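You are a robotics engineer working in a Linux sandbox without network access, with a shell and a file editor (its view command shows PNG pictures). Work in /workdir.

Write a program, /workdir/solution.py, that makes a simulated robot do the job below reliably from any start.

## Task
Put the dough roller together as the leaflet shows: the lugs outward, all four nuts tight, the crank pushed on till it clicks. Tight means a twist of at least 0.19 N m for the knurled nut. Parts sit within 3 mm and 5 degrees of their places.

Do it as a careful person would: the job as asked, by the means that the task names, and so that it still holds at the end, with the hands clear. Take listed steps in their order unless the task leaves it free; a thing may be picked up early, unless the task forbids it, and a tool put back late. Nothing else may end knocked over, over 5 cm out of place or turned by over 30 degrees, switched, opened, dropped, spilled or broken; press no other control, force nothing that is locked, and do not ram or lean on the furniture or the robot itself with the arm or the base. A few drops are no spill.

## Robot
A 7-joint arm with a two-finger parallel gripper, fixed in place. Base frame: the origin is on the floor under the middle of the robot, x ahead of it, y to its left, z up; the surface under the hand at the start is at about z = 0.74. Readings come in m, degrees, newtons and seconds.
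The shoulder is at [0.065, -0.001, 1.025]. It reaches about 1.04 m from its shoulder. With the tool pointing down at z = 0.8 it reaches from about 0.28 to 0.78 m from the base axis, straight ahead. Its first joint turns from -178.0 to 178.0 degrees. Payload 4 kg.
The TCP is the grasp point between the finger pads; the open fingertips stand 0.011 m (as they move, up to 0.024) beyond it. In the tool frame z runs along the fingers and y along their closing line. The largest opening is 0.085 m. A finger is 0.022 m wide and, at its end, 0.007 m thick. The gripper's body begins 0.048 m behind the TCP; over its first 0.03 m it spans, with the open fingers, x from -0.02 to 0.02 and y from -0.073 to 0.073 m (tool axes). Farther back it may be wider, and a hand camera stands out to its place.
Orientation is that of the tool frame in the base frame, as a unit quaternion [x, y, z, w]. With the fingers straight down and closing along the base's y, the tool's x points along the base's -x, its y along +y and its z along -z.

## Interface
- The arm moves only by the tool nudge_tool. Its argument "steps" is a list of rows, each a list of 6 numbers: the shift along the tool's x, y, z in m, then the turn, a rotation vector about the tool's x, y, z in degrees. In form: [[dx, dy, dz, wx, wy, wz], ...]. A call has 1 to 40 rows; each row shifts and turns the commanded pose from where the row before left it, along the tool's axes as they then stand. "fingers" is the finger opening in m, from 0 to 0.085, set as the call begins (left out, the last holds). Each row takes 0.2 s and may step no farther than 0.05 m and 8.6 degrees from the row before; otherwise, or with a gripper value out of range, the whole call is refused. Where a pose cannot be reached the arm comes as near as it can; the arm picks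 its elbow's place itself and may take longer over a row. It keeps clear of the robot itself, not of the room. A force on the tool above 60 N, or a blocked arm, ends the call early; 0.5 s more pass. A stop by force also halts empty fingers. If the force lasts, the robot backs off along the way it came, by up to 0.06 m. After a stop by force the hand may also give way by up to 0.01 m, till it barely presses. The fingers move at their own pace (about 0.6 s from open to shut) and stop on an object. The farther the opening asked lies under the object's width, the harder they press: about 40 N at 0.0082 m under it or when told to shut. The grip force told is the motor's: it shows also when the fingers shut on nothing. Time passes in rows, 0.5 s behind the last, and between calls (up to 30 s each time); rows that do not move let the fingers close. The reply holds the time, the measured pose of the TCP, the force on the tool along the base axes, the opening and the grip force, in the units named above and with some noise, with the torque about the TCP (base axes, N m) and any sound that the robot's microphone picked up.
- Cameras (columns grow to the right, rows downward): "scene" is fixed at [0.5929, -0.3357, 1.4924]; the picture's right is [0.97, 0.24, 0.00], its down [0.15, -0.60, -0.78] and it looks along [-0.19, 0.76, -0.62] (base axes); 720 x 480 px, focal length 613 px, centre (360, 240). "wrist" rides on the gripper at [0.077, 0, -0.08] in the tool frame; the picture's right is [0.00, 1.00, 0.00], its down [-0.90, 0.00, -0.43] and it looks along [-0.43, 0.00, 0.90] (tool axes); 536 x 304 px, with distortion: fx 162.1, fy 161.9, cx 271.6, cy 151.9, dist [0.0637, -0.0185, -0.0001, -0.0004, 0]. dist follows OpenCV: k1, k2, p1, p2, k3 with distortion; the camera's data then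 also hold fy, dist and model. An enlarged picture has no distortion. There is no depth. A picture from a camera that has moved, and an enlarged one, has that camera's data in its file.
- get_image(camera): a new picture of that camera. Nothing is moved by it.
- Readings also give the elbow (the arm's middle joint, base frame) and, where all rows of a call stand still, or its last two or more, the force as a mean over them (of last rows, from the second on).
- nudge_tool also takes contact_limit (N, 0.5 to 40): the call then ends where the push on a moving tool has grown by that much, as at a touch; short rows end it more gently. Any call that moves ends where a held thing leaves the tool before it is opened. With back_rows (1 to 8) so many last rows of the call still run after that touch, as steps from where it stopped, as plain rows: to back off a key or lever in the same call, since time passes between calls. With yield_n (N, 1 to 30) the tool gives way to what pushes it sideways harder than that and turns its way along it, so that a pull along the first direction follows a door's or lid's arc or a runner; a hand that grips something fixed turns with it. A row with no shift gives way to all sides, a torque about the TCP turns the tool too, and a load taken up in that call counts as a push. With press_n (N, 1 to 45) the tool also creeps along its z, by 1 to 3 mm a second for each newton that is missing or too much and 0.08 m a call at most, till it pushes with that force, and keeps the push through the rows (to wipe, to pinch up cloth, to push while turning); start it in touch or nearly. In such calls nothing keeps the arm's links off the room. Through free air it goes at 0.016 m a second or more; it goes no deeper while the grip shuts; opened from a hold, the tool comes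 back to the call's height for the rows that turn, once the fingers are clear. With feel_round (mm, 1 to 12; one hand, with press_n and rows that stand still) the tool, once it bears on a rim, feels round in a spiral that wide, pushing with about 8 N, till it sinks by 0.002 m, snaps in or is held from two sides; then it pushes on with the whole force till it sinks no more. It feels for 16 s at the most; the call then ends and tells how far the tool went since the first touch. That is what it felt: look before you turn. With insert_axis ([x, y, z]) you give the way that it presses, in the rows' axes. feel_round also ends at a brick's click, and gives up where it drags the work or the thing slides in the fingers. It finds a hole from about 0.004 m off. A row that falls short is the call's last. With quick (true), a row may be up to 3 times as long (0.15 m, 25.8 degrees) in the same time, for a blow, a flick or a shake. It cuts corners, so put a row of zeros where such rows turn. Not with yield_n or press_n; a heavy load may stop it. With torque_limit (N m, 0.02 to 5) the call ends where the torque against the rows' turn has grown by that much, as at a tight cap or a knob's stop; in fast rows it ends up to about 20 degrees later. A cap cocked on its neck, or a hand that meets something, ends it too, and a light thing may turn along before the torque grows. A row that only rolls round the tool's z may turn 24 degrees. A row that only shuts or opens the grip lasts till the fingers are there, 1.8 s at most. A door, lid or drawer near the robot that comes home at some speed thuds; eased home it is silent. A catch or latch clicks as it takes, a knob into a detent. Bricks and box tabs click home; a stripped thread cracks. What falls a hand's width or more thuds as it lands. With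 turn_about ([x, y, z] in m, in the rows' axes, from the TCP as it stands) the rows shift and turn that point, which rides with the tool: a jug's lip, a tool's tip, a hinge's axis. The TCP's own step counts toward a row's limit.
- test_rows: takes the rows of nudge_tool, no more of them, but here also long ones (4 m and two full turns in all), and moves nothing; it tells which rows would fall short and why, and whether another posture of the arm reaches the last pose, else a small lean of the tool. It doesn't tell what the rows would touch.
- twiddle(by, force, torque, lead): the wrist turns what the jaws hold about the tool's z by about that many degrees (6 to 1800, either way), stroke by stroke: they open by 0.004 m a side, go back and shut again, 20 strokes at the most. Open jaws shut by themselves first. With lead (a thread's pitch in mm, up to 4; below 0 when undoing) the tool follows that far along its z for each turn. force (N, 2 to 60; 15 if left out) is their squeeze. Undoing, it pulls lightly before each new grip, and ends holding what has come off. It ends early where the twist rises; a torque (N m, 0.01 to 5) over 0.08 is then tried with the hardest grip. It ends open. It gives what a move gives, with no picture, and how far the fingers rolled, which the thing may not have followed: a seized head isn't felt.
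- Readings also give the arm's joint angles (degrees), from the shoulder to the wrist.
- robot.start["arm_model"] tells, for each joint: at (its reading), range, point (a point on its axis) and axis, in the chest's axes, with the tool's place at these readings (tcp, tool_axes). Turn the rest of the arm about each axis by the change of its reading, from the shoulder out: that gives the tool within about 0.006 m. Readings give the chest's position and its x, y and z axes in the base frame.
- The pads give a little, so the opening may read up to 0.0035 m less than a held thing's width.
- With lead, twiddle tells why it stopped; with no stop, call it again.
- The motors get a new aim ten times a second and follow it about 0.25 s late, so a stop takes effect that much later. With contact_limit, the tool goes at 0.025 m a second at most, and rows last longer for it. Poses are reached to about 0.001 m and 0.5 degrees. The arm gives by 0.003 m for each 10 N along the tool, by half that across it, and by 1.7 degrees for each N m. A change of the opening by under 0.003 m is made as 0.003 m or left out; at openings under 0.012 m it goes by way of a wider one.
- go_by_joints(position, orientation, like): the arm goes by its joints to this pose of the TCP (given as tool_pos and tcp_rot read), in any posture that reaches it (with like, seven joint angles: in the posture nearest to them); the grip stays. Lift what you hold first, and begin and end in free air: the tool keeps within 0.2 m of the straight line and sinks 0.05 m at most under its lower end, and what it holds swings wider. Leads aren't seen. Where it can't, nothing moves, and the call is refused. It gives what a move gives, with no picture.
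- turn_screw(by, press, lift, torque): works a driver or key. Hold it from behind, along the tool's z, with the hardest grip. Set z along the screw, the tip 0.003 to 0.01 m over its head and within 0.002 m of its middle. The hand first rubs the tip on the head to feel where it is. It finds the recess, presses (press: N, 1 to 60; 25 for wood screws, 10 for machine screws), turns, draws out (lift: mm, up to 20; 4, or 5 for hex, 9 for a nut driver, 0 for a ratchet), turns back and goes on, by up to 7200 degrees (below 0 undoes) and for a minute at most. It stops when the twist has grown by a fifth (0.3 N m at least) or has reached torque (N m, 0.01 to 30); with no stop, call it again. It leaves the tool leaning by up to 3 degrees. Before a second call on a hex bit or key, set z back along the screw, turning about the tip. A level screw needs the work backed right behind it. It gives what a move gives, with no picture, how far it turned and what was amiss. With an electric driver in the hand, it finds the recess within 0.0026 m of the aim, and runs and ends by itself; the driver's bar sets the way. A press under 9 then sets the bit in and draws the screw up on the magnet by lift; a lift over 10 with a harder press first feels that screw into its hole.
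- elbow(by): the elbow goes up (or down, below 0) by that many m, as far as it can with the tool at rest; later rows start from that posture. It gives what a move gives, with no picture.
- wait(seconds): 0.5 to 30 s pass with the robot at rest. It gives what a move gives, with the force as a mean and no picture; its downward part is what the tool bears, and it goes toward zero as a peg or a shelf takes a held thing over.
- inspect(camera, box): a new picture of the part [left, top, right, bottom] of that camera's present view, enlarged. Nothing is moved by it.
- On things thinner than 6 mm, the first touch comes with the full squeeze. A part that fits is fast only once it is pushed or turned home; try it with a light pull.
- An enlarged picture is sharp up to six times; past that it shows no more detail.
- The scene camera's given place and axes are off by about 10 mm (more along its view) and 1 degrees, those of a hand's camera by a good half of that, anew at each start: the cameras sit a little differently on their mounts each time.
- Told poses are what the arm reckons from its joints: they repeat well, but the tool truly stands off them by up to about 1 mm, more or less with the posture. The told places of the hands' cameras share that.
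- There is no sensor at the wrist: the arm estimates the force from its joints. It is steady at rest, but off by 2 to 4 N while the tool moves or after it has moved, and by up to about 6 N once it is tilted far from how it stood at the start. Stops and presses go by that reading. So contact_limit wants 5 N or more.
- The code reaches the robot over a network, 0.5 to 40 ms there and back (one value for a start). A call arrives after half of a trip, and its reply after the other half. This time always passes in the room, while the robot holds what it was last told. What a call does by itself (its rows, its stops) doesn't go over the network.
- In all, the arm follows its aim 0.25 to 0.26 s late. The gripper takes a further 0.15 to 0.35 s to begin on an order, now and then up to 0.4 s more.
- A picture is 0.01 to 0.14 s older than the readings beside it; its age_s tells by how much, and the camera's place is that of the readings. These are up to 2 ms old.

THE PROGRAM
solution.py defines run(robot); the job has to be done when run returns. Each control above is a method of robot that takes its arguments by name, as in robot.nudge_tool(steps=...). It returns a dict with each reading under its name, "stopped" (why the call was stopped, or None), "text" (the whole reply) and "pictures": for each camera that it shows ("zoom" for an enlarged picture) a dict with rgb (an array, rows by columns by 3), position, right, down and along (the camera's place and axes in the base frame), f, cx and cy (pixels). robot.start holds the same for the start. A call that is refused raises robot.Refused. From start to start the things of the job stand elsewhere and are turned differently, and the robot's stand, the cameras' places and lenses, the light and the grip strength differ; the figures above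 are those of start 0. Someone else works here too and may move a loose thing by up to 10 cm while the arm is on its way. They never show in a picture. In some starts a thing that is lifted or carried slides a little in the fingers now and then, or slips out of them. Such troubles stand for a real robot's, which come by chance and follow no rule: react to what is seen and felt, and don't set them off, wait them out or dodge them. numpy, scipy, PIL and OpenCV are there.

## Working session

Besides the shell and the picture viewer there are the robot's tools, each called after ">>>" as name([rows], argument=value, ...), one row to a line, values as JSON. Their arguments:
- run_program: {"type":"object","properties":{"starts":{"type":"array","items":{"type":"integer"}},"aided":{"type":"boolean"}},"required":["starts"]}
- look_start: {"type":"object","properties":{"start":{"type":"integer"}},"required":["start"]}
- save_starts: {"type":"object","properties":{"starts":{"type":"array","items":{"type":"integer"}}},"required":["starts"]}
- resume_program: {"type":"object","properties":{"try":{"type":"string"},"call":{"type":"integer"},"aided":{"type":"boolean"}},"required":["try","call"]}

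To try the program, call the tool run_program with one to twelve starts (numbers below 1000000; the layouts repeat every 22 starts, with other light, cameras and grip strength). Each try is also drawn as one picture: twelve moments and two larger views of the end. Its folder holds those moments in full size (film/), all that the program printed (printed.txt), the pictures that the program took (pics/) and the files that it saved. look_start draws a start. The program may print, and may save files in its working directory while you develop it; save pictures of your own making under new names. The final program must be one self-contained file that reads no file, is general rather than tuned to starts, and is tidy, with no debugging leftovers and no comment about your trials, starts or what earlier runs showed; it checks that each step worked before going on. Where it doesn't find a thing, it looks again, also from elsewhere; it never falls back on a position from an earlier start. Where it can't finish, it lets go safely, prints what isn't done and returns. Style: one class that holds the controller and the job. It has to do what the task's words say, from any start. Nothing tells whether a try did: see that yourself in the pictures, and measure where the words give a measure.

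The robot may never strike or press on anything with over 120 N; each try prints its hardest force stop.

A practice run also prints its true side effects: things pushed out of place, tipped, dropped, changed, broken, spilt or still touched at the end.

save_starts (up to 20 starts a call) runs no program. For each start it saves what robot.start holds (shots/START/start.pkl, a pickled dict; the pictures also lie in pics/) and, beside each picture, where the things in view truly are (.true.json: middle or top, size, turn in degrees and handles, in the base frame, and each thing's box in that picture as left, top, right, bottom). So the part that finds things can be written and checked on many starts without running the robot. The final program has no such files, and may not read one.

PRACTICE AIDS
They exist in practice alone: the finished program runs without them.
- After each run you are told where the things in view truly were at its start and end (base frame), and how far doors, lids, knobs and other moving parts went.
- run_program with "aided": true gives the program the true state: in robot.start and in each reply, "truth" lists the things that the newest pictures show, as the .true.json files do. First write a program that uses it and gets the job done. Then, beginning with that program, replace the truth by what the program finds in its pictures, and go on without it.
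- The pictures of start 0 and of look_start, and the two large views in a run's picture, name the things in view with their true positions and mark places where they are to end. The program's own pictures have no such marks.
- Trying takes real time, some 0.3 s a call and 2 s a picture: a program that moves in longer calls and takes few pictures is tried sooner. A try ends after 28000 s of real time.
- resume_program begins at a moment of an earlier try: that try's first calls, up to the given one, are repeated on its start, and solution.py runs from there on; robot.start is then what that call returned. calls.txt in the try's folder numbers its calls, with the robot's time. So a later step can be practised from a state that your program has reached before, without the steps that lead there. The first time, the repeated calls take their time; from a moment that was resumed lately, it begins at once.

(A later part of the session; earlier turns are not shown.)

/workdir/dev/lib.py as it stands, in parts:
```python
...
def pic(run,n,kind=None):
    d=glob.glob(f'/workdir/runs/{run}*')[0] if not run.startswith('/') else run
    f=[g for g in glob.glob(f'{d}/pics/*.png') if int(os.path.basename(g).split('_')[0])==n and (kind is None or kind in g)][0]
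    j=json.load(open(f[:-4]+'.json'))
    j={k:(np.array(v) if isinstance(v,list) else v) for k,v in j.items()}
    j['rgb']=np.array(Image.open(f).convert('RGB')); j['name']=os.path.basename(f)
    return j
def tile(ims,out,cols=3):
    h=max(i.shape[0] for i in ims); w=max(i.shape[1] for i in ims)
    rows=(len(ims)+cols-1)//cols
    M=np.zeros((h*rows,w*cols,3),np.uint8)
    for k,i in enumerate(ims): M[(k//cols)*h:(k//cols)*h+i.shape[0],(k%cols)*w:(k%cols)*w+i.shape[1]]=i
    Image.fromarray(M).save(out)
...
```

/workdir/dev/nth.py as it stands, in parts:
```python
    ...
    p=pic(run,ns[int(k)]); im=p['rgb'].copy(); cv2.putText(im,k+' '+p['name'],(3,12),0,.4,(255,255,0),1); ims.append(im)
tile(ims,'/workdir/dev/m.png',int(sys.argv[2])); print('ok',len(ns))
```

```bash
cd /workdir && grep -n -B12 -A22 "shut on nothing" runs/03[0-2]_start2019/log.txt runs/0*_start2027/log.txt runs/0*_start2046/log.txt 2>/dev/null | cut -c1-330 | head -150
```

```text
runs/030_start2019/log.txt-248-[453|111] carried t 7.8 j [60.0, 35.0, 0.0, 68.0, -0.0, 77.0, 75.0] miss [0.0012, 0.2772]
runs/030_start2019/log.txt-249-[455|112] sight_held share 0.58 0.58 165 moved [-0.1, -0.0, 0.1] -0.3 0.3s [-97.4, 28.3, 185.3] yaw 105.0 tilt 0.2 err [0.6, -1.3, -1.3] yaw 59.7 vs 175.0 tilt 0
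runs/030_start2019/log.txt-250-[455|112] sight_frame share 0.46 45 x [0.24, -0.13, 0.17, 0.01, 0.08, 0.01]
runs/030_start2019/log.txt-251-[456|112] settled [0.06, -0.27, -0.84] 0.15 lean 0>-0 j4 73 j6 71 j7 75
runs/030_start2019/log.txt-252-[456|112] short 17.16 off [0.06, -0.27, 17.16] F [-0.7, 0.6, -0.0]
runs/030_start2019/log.txt-253-[457|112] short 4.96 off [0.12, -0.06, 4.96] F [1.0, -1.1, 3.4]
runs/030_start2019/log.txt-254-[458|112]    . twiddle 0 {'by': 360.0, 'force': 15.0, 'torque': 0.304, 'lead': 1.0} t 826.5 F [1.0, 0.5, -0.4] T [0.17, 0.01, 0.43] op 0.0383 0.0 j [74.0, 37.0, 26.0, 75.0, -17.0, 70.0, -92.0] | fingers rolled: 360.0 / strokes: 3
runs/030_start2019/log.txt-255-[458|112] short 4.66 off [0.97, -0.34, 4.66] F [0.3, 1.1, -0.4]
runs/030_start2019/log.txt-256-[459|112]    . twiddle 0 {'by': 360.0, 'force': 15.0, 'torque': 0.304, 'lead': 1.0} t 859.7 F [0.6, -0.9, -0.9] T [0.2, -0.06, 0.18] op 0.0383 0.0 j [68.0, 36.0, 15.0, 76.0, -10.0, 69.0, -97.0] | fingers rolled: 360.0 / strokes: 4
runs/030_start2019/log.txt-257-[459|112] short 3.96 off [0.27, -0.34, 3.96] F [1.1, -0.2, -0.9]
runs/030_start2019/log.txt-258-[460|112]    . twiddle 0 {'by': 360.0, 'force': 15.0, 'torque': 0.304, 'lead': 1.0} t 892.5 F [0.0, 0.1, 0.1] T [0.1, -0.04, 0.19] op 0.0383 0.0 j [68.0, 36.0, 15.0, 76.0, -9.0, 68.0, -98.0] | fingers rolled: 360.0 / strokes: 4
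runs/030_start2019/log.txt-259-[460|112] short 3.56 off [0.9, -0.55, 3.56] F [-0.1, 0.1, 0.1]
runs/030_start2019/log.txt:260:[462|112]    . twiddle 0 {'by': 360.0, 'force': 15.0, 'torque': 0.304, 'lead': 1.0} t 957.6 F [0.8, 0.5, 0.1] T [-0.12, -0.11, 0.31] op 0.0 22.4 j [98.0, 54.0, 79.0, 81.0, -54.0, 86.0, 1.0] | fingers rolled: 317.0 / strokes: 8 / stopped: the grip shut on nothing
runs/030_start2019/log.txt:261:[462|112] !! nut: the nut could not be turned (the grip shut on nothing)
runs/030_start2019/log.txt-262-[468|113] sight_frame share 0.46 135 x [-0.22, 0.05, 0.05, 0.37, 0.06, 0.25]
runs/030_start2019/log.txt-263-[468|113] sight_seated nut [0.54, 0.54, 0.54, 0.2, 0.18] ([-0.12, -0.18, 1.93], 0.27, 'err [0.2, -0.1, -0.7] yaw 59.8 vs -133.0 tilt 0')
runs/030_start2019/log.txt-264-[471|113] short 1.76 off [-0.37, 0.01, 1.76] F [-0.2, -0.6, 0.4]
runs/030_start2019/log.txt-265-[472|113]    . twiddle 0 {'by': 360.0, 'force': 15.0, 'torque': 0.304, 'lead': 1.0} t 995.9 F [0.4, -0.5, 0.1] T [0.24, 0.11, 0.34] op 0.0389 0.0 j [73.0, 38.0, 25.0, 75.0, -16.0, 70.0, -93.0] | fingers rolled: 360.0 / strokes: 3
runs/030_start2019/log.txt-266-[472|113] short 0.46 off [0.41, -0.2, 0.46] F [0.6, -0.1, 0.1]
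runs/030_start2019/log.txt-267-[473|113]    . twiddle 0 {'by': 360.0, 'force': 15.0, 'torque': 0.304, 'lead': 1.0} t 1028.5 F [0.9, 0.2, 0.0] T [0.06, 0.28, 0.25] op 0.0389 0.0 j [68.0, 37.0, 16.0, 76.0, -10.0, 68.0, -98.0] | fingers rolled: 360.0 / strokes: 4
runs/030_start2019/log.txt-268-[473|113] short 0.26 off [0.62, 0.29, 0.26] F [0.5, 0.8, -0.0]
runs/030_start2019/log.txt-269-[474|113]    . twiddle 0 {'by': 360.0, 'force': 15.0, 'torque': 0.304, 'lead': 1.0} t 1053.9 F [0.6, -0.1, -0.6] T [0.23, -0.09, 0.37] op 0.0392 0.0 j [55.0, 37.0, -7.0, 75.0, 4.0, 68.0, -18.0] | fingers rolled: 91.0 / strokes: 4 / stopped: the twist at the wrist rose to the torque asked for
runs/030_start2019/log.txt-270-[474|113] short 0.26 off [0.9, -0.13, 0.26] F [0.5, 0.4, -0.6]
runs/030_start2019/log.txt-271-[475|113]    . twiddle 0 {'by': 90.0, 'force': 15.0, 'torque': 0.456, 'lead': 1.0} t 1070.5 F [0.9, 1.1, -1.6] T [0.0, 0.23, 0.24] op 0.0383 0.1 j [66.0, 37.0, 12.0, 75.0, -8.0, 69.0, -101.0] | fingers rolled: 90.0 / strokes: 3
runs/030_start2019/log.txt-272-[475|113] short 0.46 off [0.97, -0.2, 0.46] F [-0.1, 1.4, -1.6]
runs/030_start2019/log.txt-273-[476|113]    . twiddle 0 {'by': 360.0, 'force': 15.0, 'torque': 0.304, 'lead': 1.0} t 1081.9 F [-0.1, -0.1, 0.1] T [0.09, 0.0, 0.31] op 0.0383 0.1 j [66.0, 37.0, 12.0, 75.0, -8.0, 69.0, -103.0] | fingers rolled: 1.0 / strokes: 2 / stopped: the twist at the wrist rose to the torque asked for
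runs/030_start2019/log.txt-274-[476|113] short 0.46 off [0.69, -0.2, 0.46] F [0.0, -0.1, 0.1]
runs/030_start2019/log.txt-275-[477|113]    . twiddle 0 {'by': 90.0, 'force': 15.0, 'torque': 0.456, 'lead': 1.0} t 1098.1 F [-0.2, -1.0, 0.5] T [0.35, -0.06, 0.39] op 0.0383 0.1 j [70.0, 37.0, 19.0, 75.0, -13.0, 70.0, -129.0] | fingers rolled: 90.0 / strokes: 2
runs/030_start2019/log.txt-276-[481|114] sight_frame share 0.6 122 x [-0.23, -0.1, 0.1, -0.01, -0.09, 0.03]
runs/030_start2019/log.txt-277-[481|114] sight_seated nut [0.55, 0.56, 0.16, 0.17, 0.13] ([0.15, 0.09, -0.6], 0.76, 'err [0.6, -0.1, -1.2] yaw 59.8 vs 147.0 tilt 0')
runs/030_start2019/log.txt-278-[481|114] == fitted nut clock 1101.4
runs/030_start2019/log.txt-279-[481|114] choose nut seat w26 cost 3 at [39.6, -113.4, 0.1] yaw 45.7 tilt 0.0 lean 0>76 j4 118 j6 25 j7 45 1.1s
runs/030_start2019/log.txt-280-[488|116] sight_lying True [0.59, 0.6] [38.9, -113.5, 0.4] yaw 42.0 tilt 0.0 err [-0.0, 0.1, -0.2] yaw -3.3 vs 120.0 tilt 0
runs/030_start2019/log.txt-281-[493|117] sight_held share 0.66 0.66 158 moved [-0.1, -0.1, 0.2] 2.7 0.2s [38.5, -113.3, 12.9] yaw 45.6 tilt 2.8 err [-0.1, 0.1, -0.8] yaw 0.3 vs 120.0 tilt 0
runs/030_start2019/log.txt-282-[493|117] route 40 0.5s [45.0, 35.0, 0.0, 118.0, -0.0, 27.0, 45.0] [63.0, 27.0, 0.0, 82.0, 3.0, 71.0, 86.0]
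runs/030_start2019/log.txt-283-[496|117]    . elbow j [63.0, 31.0, -9.0, 114.0, 10.0, 37.0, 55.0] -> [63.0, 31.0, -9.0, 114.0, 10.0, 37.0, 55.0] tool moved [0.1, -0.2, 0.1] None
--
runs/030_start2027/log.txt-369-[620|136] sight_lying True [0.37, 0.39] [175.5, -194.4, -0.8] yaw -101.4 tilt 22.0 err [3.1, -3.4, -1.9] yaw -146.4 vs 143.0 tilt 180
runs/030_start2027/log.txt-370-[625|137] sight_held share 0.25 0.52 166 moved [-4.8, -0.2, 5.6] 21.1 0.2s [172.9, -194.1, 36.0] yaw -106.0 tilt 0.7 err [-0.6, 0.6, -5.5] yaw -151.1 vs 143.0 tilt 180
runs/030_start2027/log.txt-371-[625|137] route 37 0.2s [17.0, 31.0, 0.0, 126.0, -33.0, 38.0, -33.0] [64.0, 32.0, 0.0, 77.0, 22.0, 73.0, 79.0]
runs/030_start2027/log.txt-372-[627|137]    . elbow j [18.0, 35.0, -13.0, 109.0, -9.0, 48.0, -14.0] -> [18.0, 35.0, -13.0, 109.0, -9.0, 48.0, -14.0] tool moved [0.1, 0.0, 0.0] None
runs/030_start2027/log.txt-373-[629|137]    . elbow j [24.0, 37.0, -22.0, 90.0, 10.0, 64.0, 17.0] -> [30.0, 35.0, -12.0, 91.0, 4.0, 63.0, 23.0] tool moved [-0.1, -0.1, 0.1] None
runs/030_start2027/log.txt-374-[631|137]    . elbow j [39.0, 35.0, -20.0, 78.0, 23.0, 75.0, 54.0] -> [50.0, 33.0, -1.0, 79.0, 12.0, 72.0, 62.0] tool moved [0.0, -0.1, 0.1] None
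runs/030_start2027/log.txt-375-[632|137] carried t 13.8 j [60.0, 33.0, -6.0, 77.0, 26.0, 74.0, 77.0] miss [0.001, 0.2915]
runs/030_start2027/log.txt-376-[634|138] sight_held share 0.54 0.55 171 moved [-0.1, -0.0, 0.2] 0.1 0.2s [96.9, 28.8, 185.5] yaw 90.1 tilt 0.1 err [1.4, -1.0, -5.1] yaw 45.1 vs -21.0 tilt 179
runs/030_start2027/log.txt-377-[634|138] sight_frame share 0.92 10 x [0.01, 0.14, -0.0, -0.04, 0.01, 0.03]
runs/030_start2027/log.txt-378-[635|138] settled [-0.16, -0.17, 0.13] 0.12 lean 21>-165 j4 80 j6 69 j7 77
runs/030_start2027/log.txt-379-[635|138] short 18.13 off [-0.16, -0.17, 18.13] F [-1.5, 0.2, 0.9]
runs/030_start2027/log.txt-380-[636|138] short 3.53 off [0.4, 0.25, 3.53] F [-1.2, -0.2, 0.6]
runs/030_start2027/log.txt:381:[637|138]    . twiddle 0 {'by': 360.0, 'force': 15.0, 'torque': 0.304, 'lead': 1.0} t 1707.4 F [-0.5, 0.4, 1.6] T [-0.01, -0.01, -0.18] op 0.0 26.5 j [72.0, 35.0, 15.0, 81.0, 14.0, 66.0, -26.0] | fingers rolled: 290.0 / strokes: 2 / stopped: the grip shut on nothing
runs/030_start2027/log.txt:382:[637|138] !! nut: the nut could not be turned (the grip shut on nothing)
runs/030_start2027/log.txt-383-[643|139] sight_frame share 0.63 43 x [-0.42, 0.12, 0.21, -0.15, -0.05, 0.26]
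runs/030_start2027/log.txt-384-[643|139] sight_seated nut [0.71, 0.22, 0.21, 0.09, 0.09] ([0.23, -0.24, -4.2], 0.7, 'err [-0.4, -0.3, -4.8] yaw 45.0 vs 33.0 tilt 180')
runs/030_start2027/log.txt-385-[646|139] !! nut: the nut is the wrong way round
runs/030_start2027/log.txt-386-[649|140] sight_held share 0.59 0.6 210 moved [-1.1, -0.0, 1.7] -1.1 0.2s [98.7, 30.0, 317.5] yaw 89.9 tilt 178.9 err [1.6, -0.4, -0.1] yaw 44.9 vs 33.0 tilt 180
runs/030_start2027/log.txt-387-[652|140]    . nudge_tool 10 {'contact_limit': 6.0} t 1741.0 F [0.5, 2.0, 0.4] T [-0.39, -0.09, 0.15] op 0.026 32.8 j [26.0, 60.0, 1.0, 65.0, -1.0, 75.0, -0.0] | stopped in row 10: touch
runs/030_start2027/log.txt-388-[654|140] set down nut [300.0, -25.0, 16.0] yaw -34.9 tilt 180.0 lean 20>69 j4 65 j6 76 j7 -1 kept False
runs/030_start2027/log.txt-389-[654|140] search ['nut'] mishap [300.0, -25.0, 16.0]
runs/030_start2027/log.txt-390-[659|141] scan 1 -> 1 missing ['nut']
runs/030_start2027/log.txt-391-[675|147] recognise 3 ['nut'] [301.0, -23.0, 10.0] [[0.66, 0.66, 0.66]] -> ('nut', '[300.7, -22.0, 16.4] yaw -158.9 tilt 177.1', 'err [0.3, -0.6, 0.0] yaw 156.1 vs -92.0 tilt 180') 1.8s
runs/030_start2027/log.txt-392-[675|147] searched; unfound set() [('leaflet', '[-262.6, 211.4, 0.7] yaw 3.2 tilt 0.0'), ('cradle', '[-348.1, -0.6, 0.6] yaw 6.0 tilt 0.0')]
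runs/030_start2027/log.txt-393-[675|147] choose nut STAGE w26 cost 233 at [300.7, -22.0, 16.4] yaw -158.9 tilt 177.1 lean 28>112 j4 64 j6 79 j7 25 2.2s
runs/030_start2027/log.txt-394-[682|149] sight_lying True [0.52, 0.53] [300.0, -21.5, 16.8] yaw -158.6 tilt 177.1 err [0.2, 0.3, 0.4] yaw 156.3 vs -92.0 tilt 180
runs/030_start2027/log.txt-395-[687|150] sight_held share 0.64 0.65 204 moved [-2.2, -0.1, 2.2] 0.9 0.2s [301.1, -23.5, 55.6] yaw -158.8 tilt 178.2 err [-0.4, -1.8, -0.9] yaw 156.2 vs -92.0 tilt 180
runs/030_start2027/log.txt-396-[687|150] route 21 0.0s [36.0, 58.0, 0.0, 63.0, 14.0, 83.0, 26.0] [-6.0, 63.0, 0.0, 83.0, -55.0, 82.0, 150.0]
runs/030_start2027/log.txt-397-[689|150]    . elbow j [7.0, 66.0, -21.0, 51.0, -3.0, 96.0, 70.0] -> [10.0, 65.0, -14.0, 51.0, -8.0, 97.0, 73.0] tool moved [0.2, -0.2, 0.1] None
runs/030_start2027/log.txt-398-[691|150]    . elbow j [-23.0, 69.0, -35.0, 79.0, -24.0, 69.0, 124.0] -> [-7.0, 63.0, -5.0, 79.0, -48.0, 81.0, 140.0] tool moved [0.5, -0.2, 0.1] None
runs/030_start2027/log.txt-399-[692|150] carried t 9.4 j [-10.0, 64.0, -7.0, 82.0, -50.0, 78.0, 146.0] miss [0.0004, 0.3752]
runs/030_start2027/log.txt-400-[696|150] set down nut [307.3, -28.4, 13.1] yaw -114.9 tilt 90.0 lean 65>-25 j4 80 j6 80 j7 153 kept True
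runs/030_start2027/log.txt-401-[696|150] choose nut STAGE w26 cost 24 at [307.3, -28.4, 13.1] yaw -114.9 tilt 90.0 lean 40>155 j4 81 j6 68 j7 -142 1.9s
runs/030_start2027/log.txt-402-[703|152] sight_lying True [0.52, 0.52] [307.8, -27.9, 13.0] yaw -113.6 tilt 90.0 err [0.3, 0.1, -0.4] yaw -158.7 vs 20.0 tilt 90
runs/030_start2027/log.txt-403-[708|153] sight_held share 0.54 0.73 122 moved [-2.8, -0.0, 3.6] -3.4 0.2s [308.4, -28.1, 47.9] yaw -115.0 tilt 87.1 err [0.8, -1.4, -5.2] yaw -160.1 vs 19.0 tilt 90
runs/030_start2027/log.txt-404-[708|153] route 22 0.0s [49.0, 55.0, 0.0, 80.0, 36.0, 71.0, -139.0] [-3.0, 47.0, 0.0, 107.0, -65.0, 54.0, -34.0]
--
runs/030_start2027/log.txt-427-[753|163] settled [-0.02, 0.04, 0.2] 0.18 lean 0>-0 j4 77 j6 69 j7 85
runs/030_start2027/log.txt-428-[753|163] short 18.2 off [-0.02, 0.04, 18.2] F [-0.2, 1.2, 0.3]
runs/030_start2027/log.txt-429-[754|163]    . nudge_tool 4 {'contact_limit': 6.0} t 1922.7 F [-1.6, 1.5, 1.2] T [-0.23, -0.24, -0.13] op 0.0252 32.6 j [39.0, 36.0, -19.0, 78.0, 12.0, 68.0, 76.0] | stopped in row 4: touch
runs/030_start2027/log.txt-430-[754|163] short 5.0 off [-0.03, -0.1, 5.0] F [-2.2, -0.1, 1.2]
runs/030_start2027/log.txt-431-[755|163]    . twiddle 0 {'by': 360.0, 'force': 15.0, 'torque': 0.304, 'lead': 1.0} t 1945.1 F [-0.1, 1.8, -0.4] T [-0.18, -0.05, -0.01] op 0.0384 0.0 j [60.0, 35.0, 17.0, 79.0, -11.0, 68.0, -87.0] | fingers rolled: 360.0 / strokes: 3
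runs/030_start2027/log.txt-432-[755|163] short 3.6 off [0.04, -0.17, 3.6] F [-1.3, 1.2, -0.4]
runs/030_start2027/log.txt-433-[756|163]    . twiddle 0 {'by': 360.0, 'force': 15.0, 'torque': 0.304, 'lead': 1.0} t 1977.5 F [0.2, 1.0, 1.3] T [-0.1, -0.07, -0.14] op 0.0384 0.1 j [58.0, 34.0, 13.0, 80.0, -8.0, 66.0, -88.0] | fingers rolled: 360.0 / strokes: 4
runs/030_start2027/log.txt-434-[756|163] short 3.1 off [0.04, -0.46, 3.1] F [-0.6, 0.8, 1.3]
runs/030_start2027/log.txt-435-[757|163]    . twiddle 0 {'by': 360.0, 'force': 15.0, 'torque': 0.304, 'lead': 1.0} t 2009.8 F [0.2, 1.0, 0.5] T [-0.28, -0.1, 0.05] op 0.0384 0.1 j [57.0, 34.0, 13.0, 80.0, -8.0, 65.0, -88.0] | fingers rolled: 360.0 / strokes: 4
runs/030_start2027/log.txt-436-[757|163] short 1.9 off [0.53, -0.53, 1.9] F [-0.6, 0.8, 0.5]
runs/030_start2027/log.txt-437-[758|163]    . twiddle 0 {'by': 360.0, 'force': 15.0, 'torque': 0.304, 'lead': 1.0} t 2042.1 F [-1.3, 0.9, 0.2] T [-0.25, -0.41, -0.14] op 0.0384 0.1 j [57.0, 34.0, 13.0, 81.0, -8.0, 65.0, -89.0] | fingers rolled: 360.0 / strokes: 4
runs/030_start2027/log.txt-438-[758|163] short 1.8 off [-0.31, -0.81, 1.8] F [-1.6, -0.3, 0.2]
runs/030_start2027/log.txt:439:[759|163]    . twiddle 0 {'by': 360.0, 'force': 15.0, 'torque': 0.304, 'lead': 1.0} t 2108.9 F [-0.7, 0.7, 0.7] T [-0.13, -0.05, -0.17] op 0.0 27.0 j [90.0, 51.0, 76.0, 85.0, -51.0, 82.0, -0.0] | fingers rolled: 329.0 / strokes: 8 / stopped: the grip shut on nothing
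runs/030_start2027/log.txt:440:[759|163] !! nut: the nut could not be turned (the grip shut on nothing)
runs/030_start2027/log.txt-441-[765|164] sight_frame share 0.71 77 x [-0.03, 0.16, -0.17, -0.01, -0.09, 0.0]
runs/030_start2027/log.txt-442-[765|164] sight_seated nut [0.65, 0.65, 0.19, 0.17, 0.22] ([-0.15, -0.18, 0.94], 0.8, 'err [0.3, 0.1, -0.6] yaw -75.1 vs 165.0 tilt 0')
runs/030_start2027/log.txt-443-[768|164] short 0.6 off [-0.46, -0.1, 0.6] F [-2.5, -0.5, 0.7]
runs/030_start2027/log.txt-444-[769|164]    . twiddle 0 {'by': 360.0, 'force': 15.0, 'torque': 0.304, 'lead': 1.0} t 2155.6 F [-1.0, 3.1, -0.1] T [-0.55, -0.23, -0.25] op 0.0395 0.1 j [62.0, 36.0, 22.0, 79.0, -14.0, 68.0, -53.0] | fingers rolled: 320.0 / strokes: 4 / stopped: the twist at the wrist rose to the torque asked for
runs/030_start2027/log.txt-445-[769|164] short -1.0 off [0.88, 0.39, -1.0] F [-2.9, 1.5, -0.1]
runs/030_start2027/log.txt-446-[770|164]    . twiddle 0 {'by': 90.0, 'force': 15.0, 'torque': 0.456, 'lead': 1.0} t 2180.5 F [-1.2, 1.2, 0.4] T [-0.26, -0.25, -0.01] op 0.0384 0.0 j [71.0, 38.0, 37.0, 80.0, -24.0, 70.0, -140.0] | fingers rolled: 90.0 / strokes: 4
runs/030_start2027/log.txt-447-[770|164] short -0.9 off [-0.11, 0.53, -0.9] F [-1.7, -0.0, 0.4]
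runs/030_start2027/log.txt-448-[771|164]    . twiddle 0 {'by': 360.0, 'force': 15.0, 'torque': 0.304, 'lead': 1.0} t 2193.9 F [-0.5, 1.8, 1.0] T [-0.33, -0.06, -0.11] op 0.0384 0.1 j [74.0, 40.0, 45.0, 80.0, -28.0, 72.0, -168.0] | fingers rolled: 28.0 / strokes: 2 / stopped: the twist at the wrist rose to the torque asked for
runs/030_start2027/log.txt-449-[771|164] short -0.6 off [0.25, 0.89, -0.6] F [-1.6, 0.9, 1.0]
runs/030_start2027/log.txt-450-[772|164]    . twiddle 0 {'by': 90.0, 'force': 15.0, 'torque': 0.456, 'lead': 1.0} t 2212.4 F [-0.1, 0.6, -0.4] T [-0.15, -0.11, -0.12] op 0.0384 0.1 j [66.0, 36.0, 29.0, 80.0, -19.0, 69.0, -117.0] | fingers rolled: 1.0 / strokes: 2 / stopped: the twist at the wrist rose to the torque asked for
runs/030_start2027/log.txt-451-[776|165] sight_frame share 0.53 171 x [0.02, -0.12, 0.34, -0.19, -0.2, 0.25]
runs/030_start2027/log.txt-452-[776|165] sight_seated nut [0.64, 0.65, 0.18, 0.17, 0.18] ([0.09, -0.11, -0.57], 0.81, 'err [0.6, -0.0, -1.2] yaw -75.1 vs 148.0 tilt 0')
runs/030_start2027/log.txt-453-[776|165] == fitted nut clock 2216.0
runs/030_start2027/log.txt-454-[776|165] choose crank seat w24 cost 18 at [228.7, 58.5, 12.0] yaw -12.1 tilt 0.0 lean 10>-12 j4 81 j6 49 j7 -78 2.2s
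runs/030_start2027/log.txt-455-[781|167] recognise 1 ('driving roller', 'idle roller') [270.0, -308.0, 15.0] [[0.21, 0.15, 0.14], [0.23, 0.2, 0.19]] -> None 0.5s
runs/030_start2027/log.txt-456-[782|168] recognise 1 ('spacer',) [151.0, -249.0, 15.0] [[0.21, 0.18, 0.17]] -> None 0.1s
runs/030_start2027/log.txt-457-[783|169] recognise 1 ('nut',) [239.0, 439.0, 15.0] [[0.1, 0.0]] -> None 0.0s
runs/030_start2027/log.txt-458-[784|170] recognise 1 ('nut',) [161.0, 439.0, 15.0] [[0.11, 0.0]] -> None 0.0s
runs/030_start2027/log.txt-459-[787|171] sight_lying True [0.75, 0.75] [228.4, 57.4, 12.1] yaw -12.1 tilt 0.0 err [-0.3, -0.5, -0.4] yaw -57.1 vs 33.0 tilt 90
runs/030_start2027/log.txt-460-[792|172] sight_held share 0.61 0.61 337 moved [-0.5, -0.1, -0.9] 0.8 0.3s [230.0, 57.6, 52.6] yaw -12.0 tilt 1.0 err [-0.0, -0.5, -0.2] yaw -57.1 vs 33.0 tilt 90
runs/030_start2027/log.txt-461-[792|172] route 19 0.1s [30.0, 48.0, 0.0, 79.0, -12.0, 54.0, -80.0] [37.0, 36.0, 0.0, 90.0, -13.0, 56.0, -74.0]
runs/030_start2027/log.txt-462-[793|172]    . nudge_tool 10 {} t 2238.0 F [1.2, 1.0, -0.6] T [-0.1, 0.12, 0.16] op 0.0 23.9 j [30.0, 43.0, -2.0, 89.0, -11.0, 50.0, -76.0] | stopped in row 4: the held thing left the tool
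--
runs/032_start2046/log.txt-287-[556|139] carried t 10.9 j [62.0, 36.0, -6.0, 67.0, 4.0, 77.0, 82.0] miss [0.0001, 0.1489]
runs/032_start2046/log.txt-288-[558|140] sight_held share 0.67 0.67 167 moved [0.0, 0.0, 0.1] -0.1 0.3s [-96.9, -29.0, 185.3] yaw 134.9 tilt 0.1 err [0.2, -0.7, -0.7] yaw 89.9 vs 172.0 tilt 0
runs/032_start2046/log.txt-289-[558|140] sight_frame share 0.77 55 x [-0.29, -0.6, 0.19, -0.44, -0.12, -0.34]
runs/032_start2046/log.txt-290-[559|140] settled [-0.07, 0.04, -0.37] 0.26 lean 0>154 j4 71 j6 72 j7 85
runs/032_start2046/log.txt-291-[559|140] short 17.63 off [-0.07, 0.04, 17.63] F [-1.9, -0.4, 0.9]
runs/032_start2046/log.txt-292-[560|140] short 4.43 off [0.57, 0.54, 4.43] F [-1.8, 1.3, 2.0]
runs/032_start2046/log.txt-293-[561|140]    . twiddle 0 {'by': 360.0, 'force': 15.0, 'torque': 0.304, 'lead': 1.0} t 1203.3 F [-2.1, 1.4, -0.5] T [-0.1, -0.34, -0.05] op 0.0384 0.1 j [76.0, 38.0, 22.0, 73.0, -14.0, 71.0, -84.0] | fingers rolled: 360.0 / strokes: 3
runs/032_start2046/log.txt-294-[561|140] short 3.53 off [2.05, 0.76, 3.53] F [-2.5, -0.5, -0.5]
runs/032_start2046/log.txt-295-[562|140]    . twiddle 0 {'by': 360.0, 'force': 15.0, 'torque': 0.304, 'lead': 1.0} t 1236.0 F [-1.1, 1.1, -0.2] T [-0.21, -0.23, -0.1] op 0.0384 0.1 j [72.0, 37.0, 12.0, 74.0, -8.0, 69.0, -90.0] | fingers rolled: 360.0 / strokes: 4
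runs/032_start2046/log.txt-296-[562|140] short 3.23 off [2.26, 0.69, 3.23] F [-1.6, 0.0, -0.2]
runs/032_start2046/log.txt-297-[563|140]    . twiddle 0 {'by': 360.0, 'force': 15.0, 'torque': 0.304, 'lead': 1.0} t 1268.8 F [-1.8, 0.5, -0.2] T [-0.09, -0.3, -0.1] op 0.0384 0.1 j [70.0, 37.0, 9.0, 74.0, -6.0, 68.0, -91.0] | fingers rolled: 360.0 / strokes: 4
runs/032_start2046/log.txt-298-[563|140] short 2.33 off [2.55, 0.55, 2.33] F [-1.6, -0.9, -0.2]
runs/032_start2046/log.txt:299:[564|140]    . twiddle 0 {'by': 360.0, 'force': 15.0, 'torque': 0.304, 'lead': 1.0} t 1338.1 F [-2.0, 1.3, -0.6] T [-0.1, -0.36, -0.1] op 0.0 30.6 j [102.0, 53.0, 76.0, 79.0, -52.0, 85.0, 0.0] | fingers rolled: 326.0 / strokes: 8 / stopped: the grip shut on nothing
runs/032_start2046/log.txt:300:[564|140] !! nut: the nut could not be turned (the grip shut on nothing)
runs/032_start2046/log.txt-301-[570|141] sight_frame share 0.62 199 x [-0.27, -0.45, 0.48, -0.4, -0.32, -0.0]
runs/032_start2046/log.txt-302-[570|141] sight_seated nut [0.65, 0.67, 0.66, 0.24, 0.23] ([-0.1, -0.0, 1.8], 0.75, 'err [0.0, -0.5, -0.2] yaw 90.0 vs -153.0 tilt 0')
runs/032_start2046/log.txt-303-[573|141] short 1.23 off [0.21, 0.33, 1.23] F [0.1, -0.3, -0.4]
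runs/032_start2046/log.txt-304-[574|141]    . twiddle 0 {'by': 360.0, 'force': 15.0, 'torque': 0.304, 'lead': 1.0} t 1376.5 F [-0.9, 1.5, -0.4] T [-0.16, -0.18, -0.03] op 0.0387 0.0 j [78.0, 39.0, 23.0, 73.0, -15.0, 71.0, -84.0] | fingers rolled: 360.0 / strokes: 3
runs/032_start2046/log.txt-305-[574|141] short 0.03 off [1.77, 0.76, 0.03] F [-1.7, 0.4, -0.4]
runs/032_start2046/log.txt-306-[575|141]    . twiddle 0 {'by': 360.0, 'force': 15.0, 'torque': 0.304, 'lead': 1.0} t 1408.6 F [-1.3, 1.0, -1.0] T [-0.14, -0.28, -0.06] op 0.0387 0.0 j [72.0, 38.0, 13.0, 73.0, -8.0, 70.0, -89.0] | fingers rolled: 360.0 / strokes: 4
runs/032_start2046/log.txt-307-[575|141] short -0.97 off [2.12, 1.11, -0.97] F [-1.6, -0.2, -1.0]
runs/032_start2046/log.txt-308-[576|141]    . twiddle 0 {'by': 360.0, 'force': 15.0, 'torque': 0.304, 'lead': 1.0} t 1423.0 F [-0.6, 1.1, 0.1] T [-0.14, -0.12, 0.09] op 0.0387 0.1 j [71.0, 38.0, 11.0, 73.0, -7.0, 70.0, -87.0] | fingers rolled: 41.0 / strokes: 2 / stopped: the twist at the wrist rose to the torque asked for
runs/032_start2046/log.txt-309-[576|141] short -0.97 off [1.13, 0.83, -0.97] F [-1.2, 0.4, 0.1]
runs/032_start2046/log.txt-310-[577|141]    . twiddle 0 {'by': 90.0, 'force': 15.0, 'torque': 0.456, 'lead': 1.0} t 1436.4 F [-0.2, 2.4, -1.2] T [-0.31, -0.14, -0.07] op 0.0391 0.1 j [75.0, 38.0, 19.0, 73.0, -12.0, 71.0, -115.0] | fingers rolled: 21.0 / strokes: 2 / stopped: the twist at the wrist rose to the torque asked for
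runs/032_start2046/log.txt-311-[581|142] sight_frame share 0.59 105 x [0.7, -0.36, -0.31, 0.11, -0.12, 0.01]
runs/032_start2046/log.txt-312-[581|142] sight_seated nut [0.6, 0.6, 0.24, 0.24, 0.22] ([0.15, -0.24, 0.08], 0.94, 'err [-0.0, -0.9, 0.1] yaw 90.0 vs 140.0 tilt 0')
runs/032_start2046/log.txt-313-[581|142] == fitted nut clock 1439.7
runs/032_start2046/log.txt-314-[581|142] choose nut seat w26 cost 2 at [38.6, -131.2, -0.1] yaw 45.1 tilt 0.0 lean 0>-108 j4 111 j6 30 j7 -7 0.8s
runs/032_start2046/log.txt-315-[588|144] sight_lying True [0.63, 0.63] [38.8, -131.1, 0.2] yaw 45.7 tilt 0.0 err [0.8, 0.1, 0.2] yaw 0.7 vs 157.0 tilt 0
runs/032_start2046/log.txt-316-[593|145] sight_held share 0.6 0.63 160 moved [-0.6, 0.1, 0.6] 2.2 0.3s [39.8, -131.3, 11.6] yaw 45.0 tilt 2.2 err [0.2, 0.1, -0.4] yaw -0.0 vs 157.0 tilt 1
runs/032_start2046/log.txt-317-[593|145] route 33 1.3s [52.0, 37.0, 0.0, 111.0, -0.0, 32.0, -7.0] [46.0, 32.0, 0.0, 75.0, 2.0, 74.0, 74.0]
runs/032_start2046/log.txt-318-[597|145]    . elbow j [31.0, 33.0, -18.0, 77.0, 12.0, 72.0, 70.0] -> [31.0, 33.0, -18.0, 78.0, 12.0, 71.0, 70.0] tool moved [-0.5, -0.5, 0.4] None
runs/032_start2046/log.txt-319-[599|145]    . elbow j [35.0, 33.0, -18.0, 74.0, 12.0, 76.0, 66.0] -> [35.0, 33.0, -18.0, 74.0, 12.0, 76.0, 66.0] tool moved [0.0, 0.2, -0.3] None
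runs/032_start2046/log.txt-320-[599|145] carried t 11.9 j [35.0, 33.0, -18.0, 74.0, 12.0, 76.0, 66.0] miss [0.0008, 0.2212]
runs/032_start2046/log.txt-321-[601|146] sight_held share 0.69 0.72 160 moved [0.1, -0.0, -0.1] 0.6 0.3s [96.8, -28.8, 185.7] yaw 120.1 tilt 0.5 err [0.3, 0.4, -0.4] yaw 75.1 vs -128.0 tilt 2
runs/032_start2046/log.txt-322-[601|146] sight_frame share 0.93 11 x [-0.15, -0.35, -0.0, 0.1, -0.04, -0.08]
```

```bash
cd /workdir && python3 - <<'E'
import sys; sys.path.insert(0,'dev')
from lib import *
ns=[640,643,648,659,670,674,677,682,693,706,709,722,735,745,778,822]
ims=[]
for n in ns:
    p=pic('033_start3010',n); im=p['rgb'].copy(); cv2.putText(im,str(n)+' '+p['name'],(3,12),0,.4,(255,255,0),1); ims.append(im)
tile(ims,'/workdir/dev/m.png',4)
E
grep -n "inspect\|get_image" runs/033_start3010/calls.txt | tail -24 | tr '\n' ';'
```

```text
564:564 1037.3 s inspect;572:572 1050.4 s inspect;582:582 1066.5 s inspect;586:586 1074.9 s get_image;589:589 1081.0 s inspect;594:594 1087.3 s inspect;605:605 1104.9 s inspect;615:615 1120.8 s inspect;619:619 1155.8 s get_image;622:622 1161.0 s inspect;627:627 1167.0 s inspect;637:637 1182.9 s inspect;650:650 1203.3 s inspect;653:653 1213.3 s inspect;665:665 1291.9 s inspect;677:677 1368.1 s inspect;687:687 1405.0 s inspect;697:697 1446.6 s inspect;707:707 1487.6 s inspect;718:718 1533.5 s inspect;728:728 1576.0 s inspect;739:739 1619.2 s inspect;750:750 1665.9 s inspect;760:760 1707.2 s inspect;
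```

View /workdir/dev/m.png

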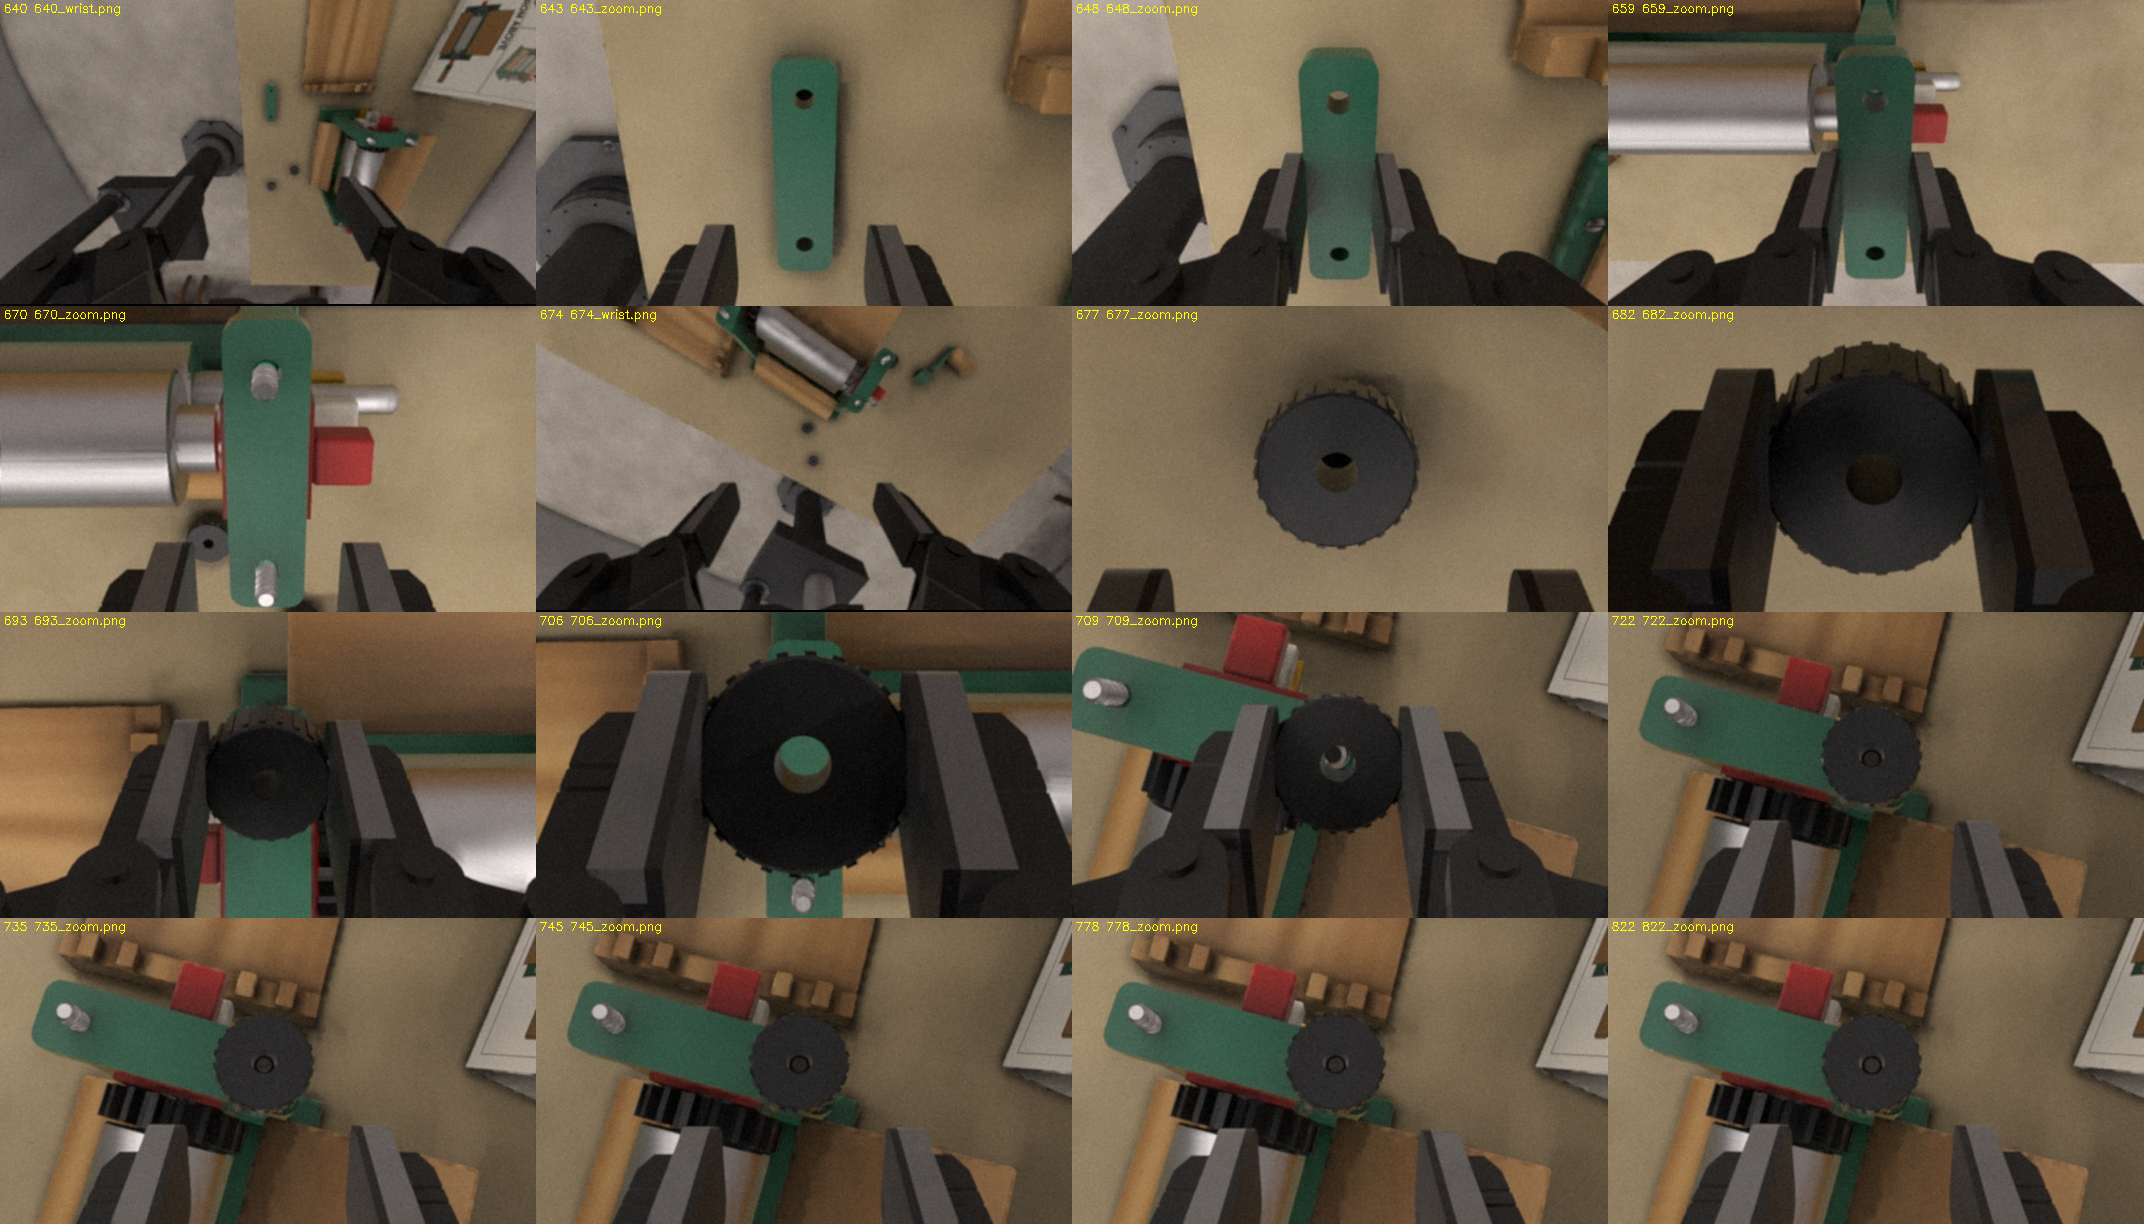

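```bash
cd /workdir && for s in 3000 3009; do echo == $s; cat runs/033_start$s/printed.txt | uniq -c; done; grep -n twiddle runs/033_start3009/calls.txt | tr '\n' ';'; echo; cat runs/033_start3010/pics/722_zoom.json; cat dev/lib.py; cat dev/replay.py
```

```text
== 3000
      1 spacer: the spacer has left the fingers
      2 looking: the hand did not get where it was to go (None)
      2 backing out: the hand did not get where it was to go (None)
      1 looking: the hand did not get where it was to go (None)
      2 backing out: the hand did not get where it was to go (None)
      1 looking: the hand did not get where it was to go (None)
      2 backing out: the hand did not get where it was to go (None)
      1 looking: the arm did not get across (None)
      1 looking: the hand did not get where it was to go (None)
      2 backing out: the hand did not get where it was to go (None)
      2 looking: the hand did not get where it was to go (None)
      2 backing out: the hand did not get where it was to go (None)
      1 looking: the hand did not get where it was to go (None)
      1 backing out: the hand did not get where it was to go (None)
      2 looking: the hand did not get where it was to go (None)
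      2 backing out: the hand did not get where it was to go (None)
      1 looking: the arm did not get across (None)
      1 looking: the hand did not get where it was to go (None)
      2 backing out: the hand did not get where it was to go (None)
      1 bridge: the fingers did not close on the bridge as they should
      1 bridge: the bridge did not go in
      1 nut: the nut has left the fingers
      1 nut: the hand did not get where it was to go (None)
      2 backing out: the hand did not get where it was to go (None)
      1 The dough roller is put together.
== 3009
      1 nut: the nut could not be turned (the arm has no room for the strokes)
      1 backing out: the hand did not get where it was to go (None)
      1 backing out: the hand did not get where it was to go (stopped in row 4: the held thing left the tool; the commanded pose is now the measured one)
      1 nut: the hand did not get where it was to go (None)
      2 backing out: the hand did not get where it was to go (None)
      1 nut: the hand did not get where it was to go (None)
      2 backing out: the hand did not get where it was to go (None)
      1 nut: the hand did not get where it was to go (None)
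      2 backing out: the hand did not get where it was to go (None)
      1 The dough roller is put together.
447:447 806.2 s twiddle;448:448 838.9 s twiddle;449:449 871.4 s twiddle;451:451 904.9 s twiddle;452:452 955.4 s twiddle;481:481 1013.6 s twiddle;482:482 1030.4 s twiddle;483:483 1061.3 s twiddle;513:513 1136.2 s twiddle;514:514 1169.5 s twiddle;515:515 1202.8 s twiddle;516:516 1237.4 s twiddle;517:517 1271.6 s twiddle;518:518 1307.2 s twiddle;519:519 1318.6 s twiddle;520:520 1330.5 s twiddle;553:553 1397.7 s twiddle;554:554 1431.1 s twiddle;555:555 1464.3 s twiddle;556:556 1497.1 s twiddle;557:557 1530.9 s twiddle;558:558 1575.8 s twiddle;559:559 1588.4 s twiddle;590:590 1658.7 s twiddle;591:591 1691.0 s twiddle;592:592 1723.3 s twiddle;593:593 1755.9 s twiddle;594:594 1788.3 s twiddle;596:596 1821.4 s twiddle;597:597 1833.3 s twiddle;598:598 1845.0 s twiddle;
{"position": [0.6244, 0.4284, 1.0909], "right": [0.9662, 0.2581, 0.0024], "down": [0.2558, -0.9564, -0.1409], "along": [-0.0341, 0.1368, -0.99], "f": 569.3, "cx": 267.6, "cy": 162.5, "age_s": 0.023}import glob,json,os,sys
import numpy as np, cv2
from PIL import Image
NS={}
def load_src(names=None):
    src=''.join(open(f).read() for f in sorted(glob.glob(os.environ.get('SRC','/workdir/src')+'/*.py')) if names is None or os.path.basename(f)[0] in names)
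    open('/tmp/_sol.py','w').write(src)
    exec(compile(src,'/tmp/_sol.py','exec'),NS)
    return NS
def pic(run,n,kind=None):
    d=glob.glob(f'/workdir/runs/{run}*')[0] if not run.startswith('/') else run
    f=[g for g in glob.glob(f'{d}/pics/*.png') if int(os.path.basename(g).split('_')[0])==n and (kind is None or kind in g)][0]
    j=json.load(open(f[:-4]+'.json'))
    j={k:(np.array(v) if isinstance(v,list) else v) for k,v in j.items()}
    j['rgb']=np.array(Image.open(f).convert('RGB')); j['name']=os.path.basename(f)
    return j
def tile(ims,out,cols=3):
    h=max(i.shape[0] for i in ims); w=max(i.shape[1] for i in ims)
    rows=(len(ims)+cols-1)//cols
    M=np.zeros((h*rows,w*cols,3),np.uint8)
    for k,i in enumerate(ims): M[(k//cols)*h:(k//cols)*h+i.shape[0],(k%cols)*w:(k%cols)*w+i.shape[1]]=i
    Image.fromarray(M).save(out)
def overlay(view,items,z=1,crop=None,label=None):
    im=cv2.resize(view.rgb,None,fx=z,fy=z,interpolation=cv2.INTER_CUBIC) if z!=1 else view.rgb.copy()
    for k,(sh,pose) in enumerate(items):
        e=NS['visible_edges'](sh,pose,view,1500)
        for p,o in zip(e.pixels,e.outline):
            q=(p+0.5)*z-0.5
            cv2.circle(im,(int(round(q[0]*16)),int(round(q[1]*16))),10,(255,0,255) if o else (0,255,255),-1,cv2.LINE_AA,4)
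    if label: cv2.putText(im,label,(3,12),cv2.FONT_HERSHEY_SIMPLEX,0.4,(255,255,0),1)
    return im
def dimfit(build,dims,free,views,place,spread,x0,reaches,verbose=True):
    """joint fit of pose numbers and dimensions; build(dims)->shape"""
    from scipy.spatial import cKDTree
    g=NS; x=np.array(x0,float); dims=dict(dims); spread=np.array(spread,float)
    for reach in reaches:
        sh=build(dims); D=[]
        key=lambda s:np.c_[s.points*1000,np.abs(s.tangents)*0.3,(s.left+s.right)*0.3]
        for k in free:
            s2=build({**dims,k:dims[k]+0.003})
            dd,i=cKDTree(key(s2)).query(key(sh)); d=(s2.points[i]-sh.points)/0.003; d[dd>0.02]=0; D.append(d)
        rows=[]
        for v in views:
            pose,v.pose=place(x,v); e=g['visible_edges'](sh,pose,v,800)
            if len(e.points)<6: continue
            px=int(np.clip(np.ceil(reach*np.median(e.scale)),2,45)); off,st=g['edge_peaks'](v,e,px)
            def ac(xx,P):
                po,ca=place(xx,v); return ((g['project'](v,g['carry'](g['inverse'](ca)@po,P))-e.pixels)*e.normals).sum(1)
            J=[ac(x+s,e.points)*1e3 for s in np.diag(spread*1e-3)]+[ac(x,e.points+d[e.index]*1e-3)*1e3*3 for d in D]
            rows.append((np.column_stack(J),off,st,px,e))
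        n=len(x)+len(free); mv=np.zeros(n)
        for nar in (0.7,0.5,0.35,0.25):
            H=np.eye(n); b=-(np.r_[x/spread,np.zeros(len(free))]+mv); R=[]
            for J,off,st,px,e in rows:
                m=off-(J@mv)[:,None]; w=st**2/(st**2+36)/(1+(m/max(0.7,px*nar))**2)**2
                pk=np.arange(len(m)),(w*np.sqrt(st)).argmax(1); ww=w[pk]*np.where(e.outline,1,.5)
                H+=J.T@(J*ww[:,None]); b+=J.T@(ww*m[pk]); R.append(np.median(np.abs(m[pk])))
            mv+=np.linalg.solve(H,b)
        x=x+mv[:len(x)]*spread
        for k,d in zip(free,mv[len(x):]): dims[k]+=3*d
    if verbose: print({k:round(float(dims[k]),2) for k in free},'res',np.round(R,2))
    for v in views: v.pose=place(x,v)[1]
    return x,dims
"""A fake robot that hands out a run's saved pictures in order and moves perfectly."""
import sys,pickle,time; sys.path.insert(0,'/workdir/dev')
from lib import *
from scipy.spatial.transform import Rotation
G=load_src(); globals().update(G)
class Replay:
    class Refused(Exception): pass
    def __init__(s,run):
        s.run=run; d=glob.glob(f'/workdir/runs/{run}*')[0]; n=int(d.split('start')[-1])
        s.start=pickle.load(open(f'/workdir/shots/{n}/start.pkl','rb'))
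        s.nums=sorted({int(os.path.basename(f).split('_')[0]) for f in glob.glob(d+'/pics/*.png')}-{0}); s.k=0
        s.arm=measure_arm(s.start); s.tool=shift(*s.start['tool_pos']); s.tool[:3,:3]=Rotation.from_quat(s.start['tcp_rot']).as_matrix(); s.op=0.085
    def seek(s,n): s.k=s.nums.index(n)
    def rep(s):
        j=posture(s.arm,s.tool)
        return {'text':'','stopped':None,'tool_pos':s.tool[:3,3].tolist(),'tcp_rot':Rotation.from_matrix(s.tool[:3,:3]).as_quat().tolist(),'opening':s.op,'joint angles':list(j) if j is not None else [0]*7}
    def nudge_tool(s,steps,fingers=None,**k):
        for r in steps: s.tool=s.tool@twist(np.r_[r[:3],np.radians(r[3:])])
        if fingers is not None: s.op=fingers
        return s.rep()
    def go_by_joints(s,position,orientation,like):
        s.tool=shift(*position); s.tool[:3,:3]=Rotation.from_quat(orientation).as_matrix(); return s.rep()
    def nxt(s,kind):
        p=pic(s.run,s.nums[s.k]); s.k+=1; s.last=p['name']
        if kind not in p['name']: print('OUT OF STEP',p['name'],kind)
        return {'pictures':{kind:p}}
    def get_image(s,camera): return s.nxt(camera)
    def inspect(s,camera,box): return s.nxt('zoom')
def inframe(job,pose):
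    r=inverse(job.frame.pose)@pose
    return f'{np.round(r[:3,3]*1000).tolist()} yaw {heading(r[:3,0]):.0f} tilt {angle_between(r[:3,2],UP):.0f}'
def traced(job):
    rec=job.recognise
    def r(kinds,spot,views):
        before=list(job.loose); rec(kinds,spot,views)
        print(job.robot.last,'recognise',kinds,len(views),np.round(carry(inverse(job.frame.pose),spot)*1000),'+',[(p.kind,inframe(job,p.pose)) for p in job.loose if not any(p is q for q in before)],'-',[p.kind for p in before if not any(p is q for q in job.loose)],flush=True)
    job.recognise=r
    return job
def dump(job,f): pickle.dump(dict(fixed=[(t.kind,t.pose) for t in job.fixed],loose=[(t.kind,t.pose,t.askew) for t in job.loose],mount=job.mount,table=job.table,ground=job.ground,tc=job.table_colour),open(f,'wb'))
def restore(run,f):
    S=pickle.load(open(f,'rb')); job=DoughRollerJob(Replay(run)); job.fixed=[thing(*e) for e in S['fixed']]; job.loose=[thing(*e) for e in S['loose']]
    job.frame=job.fixed[0]; job.mount=S['mount']; job.table=S['table']; job.ground=S['ground']; job.table_colour=S['tc']; return job
```

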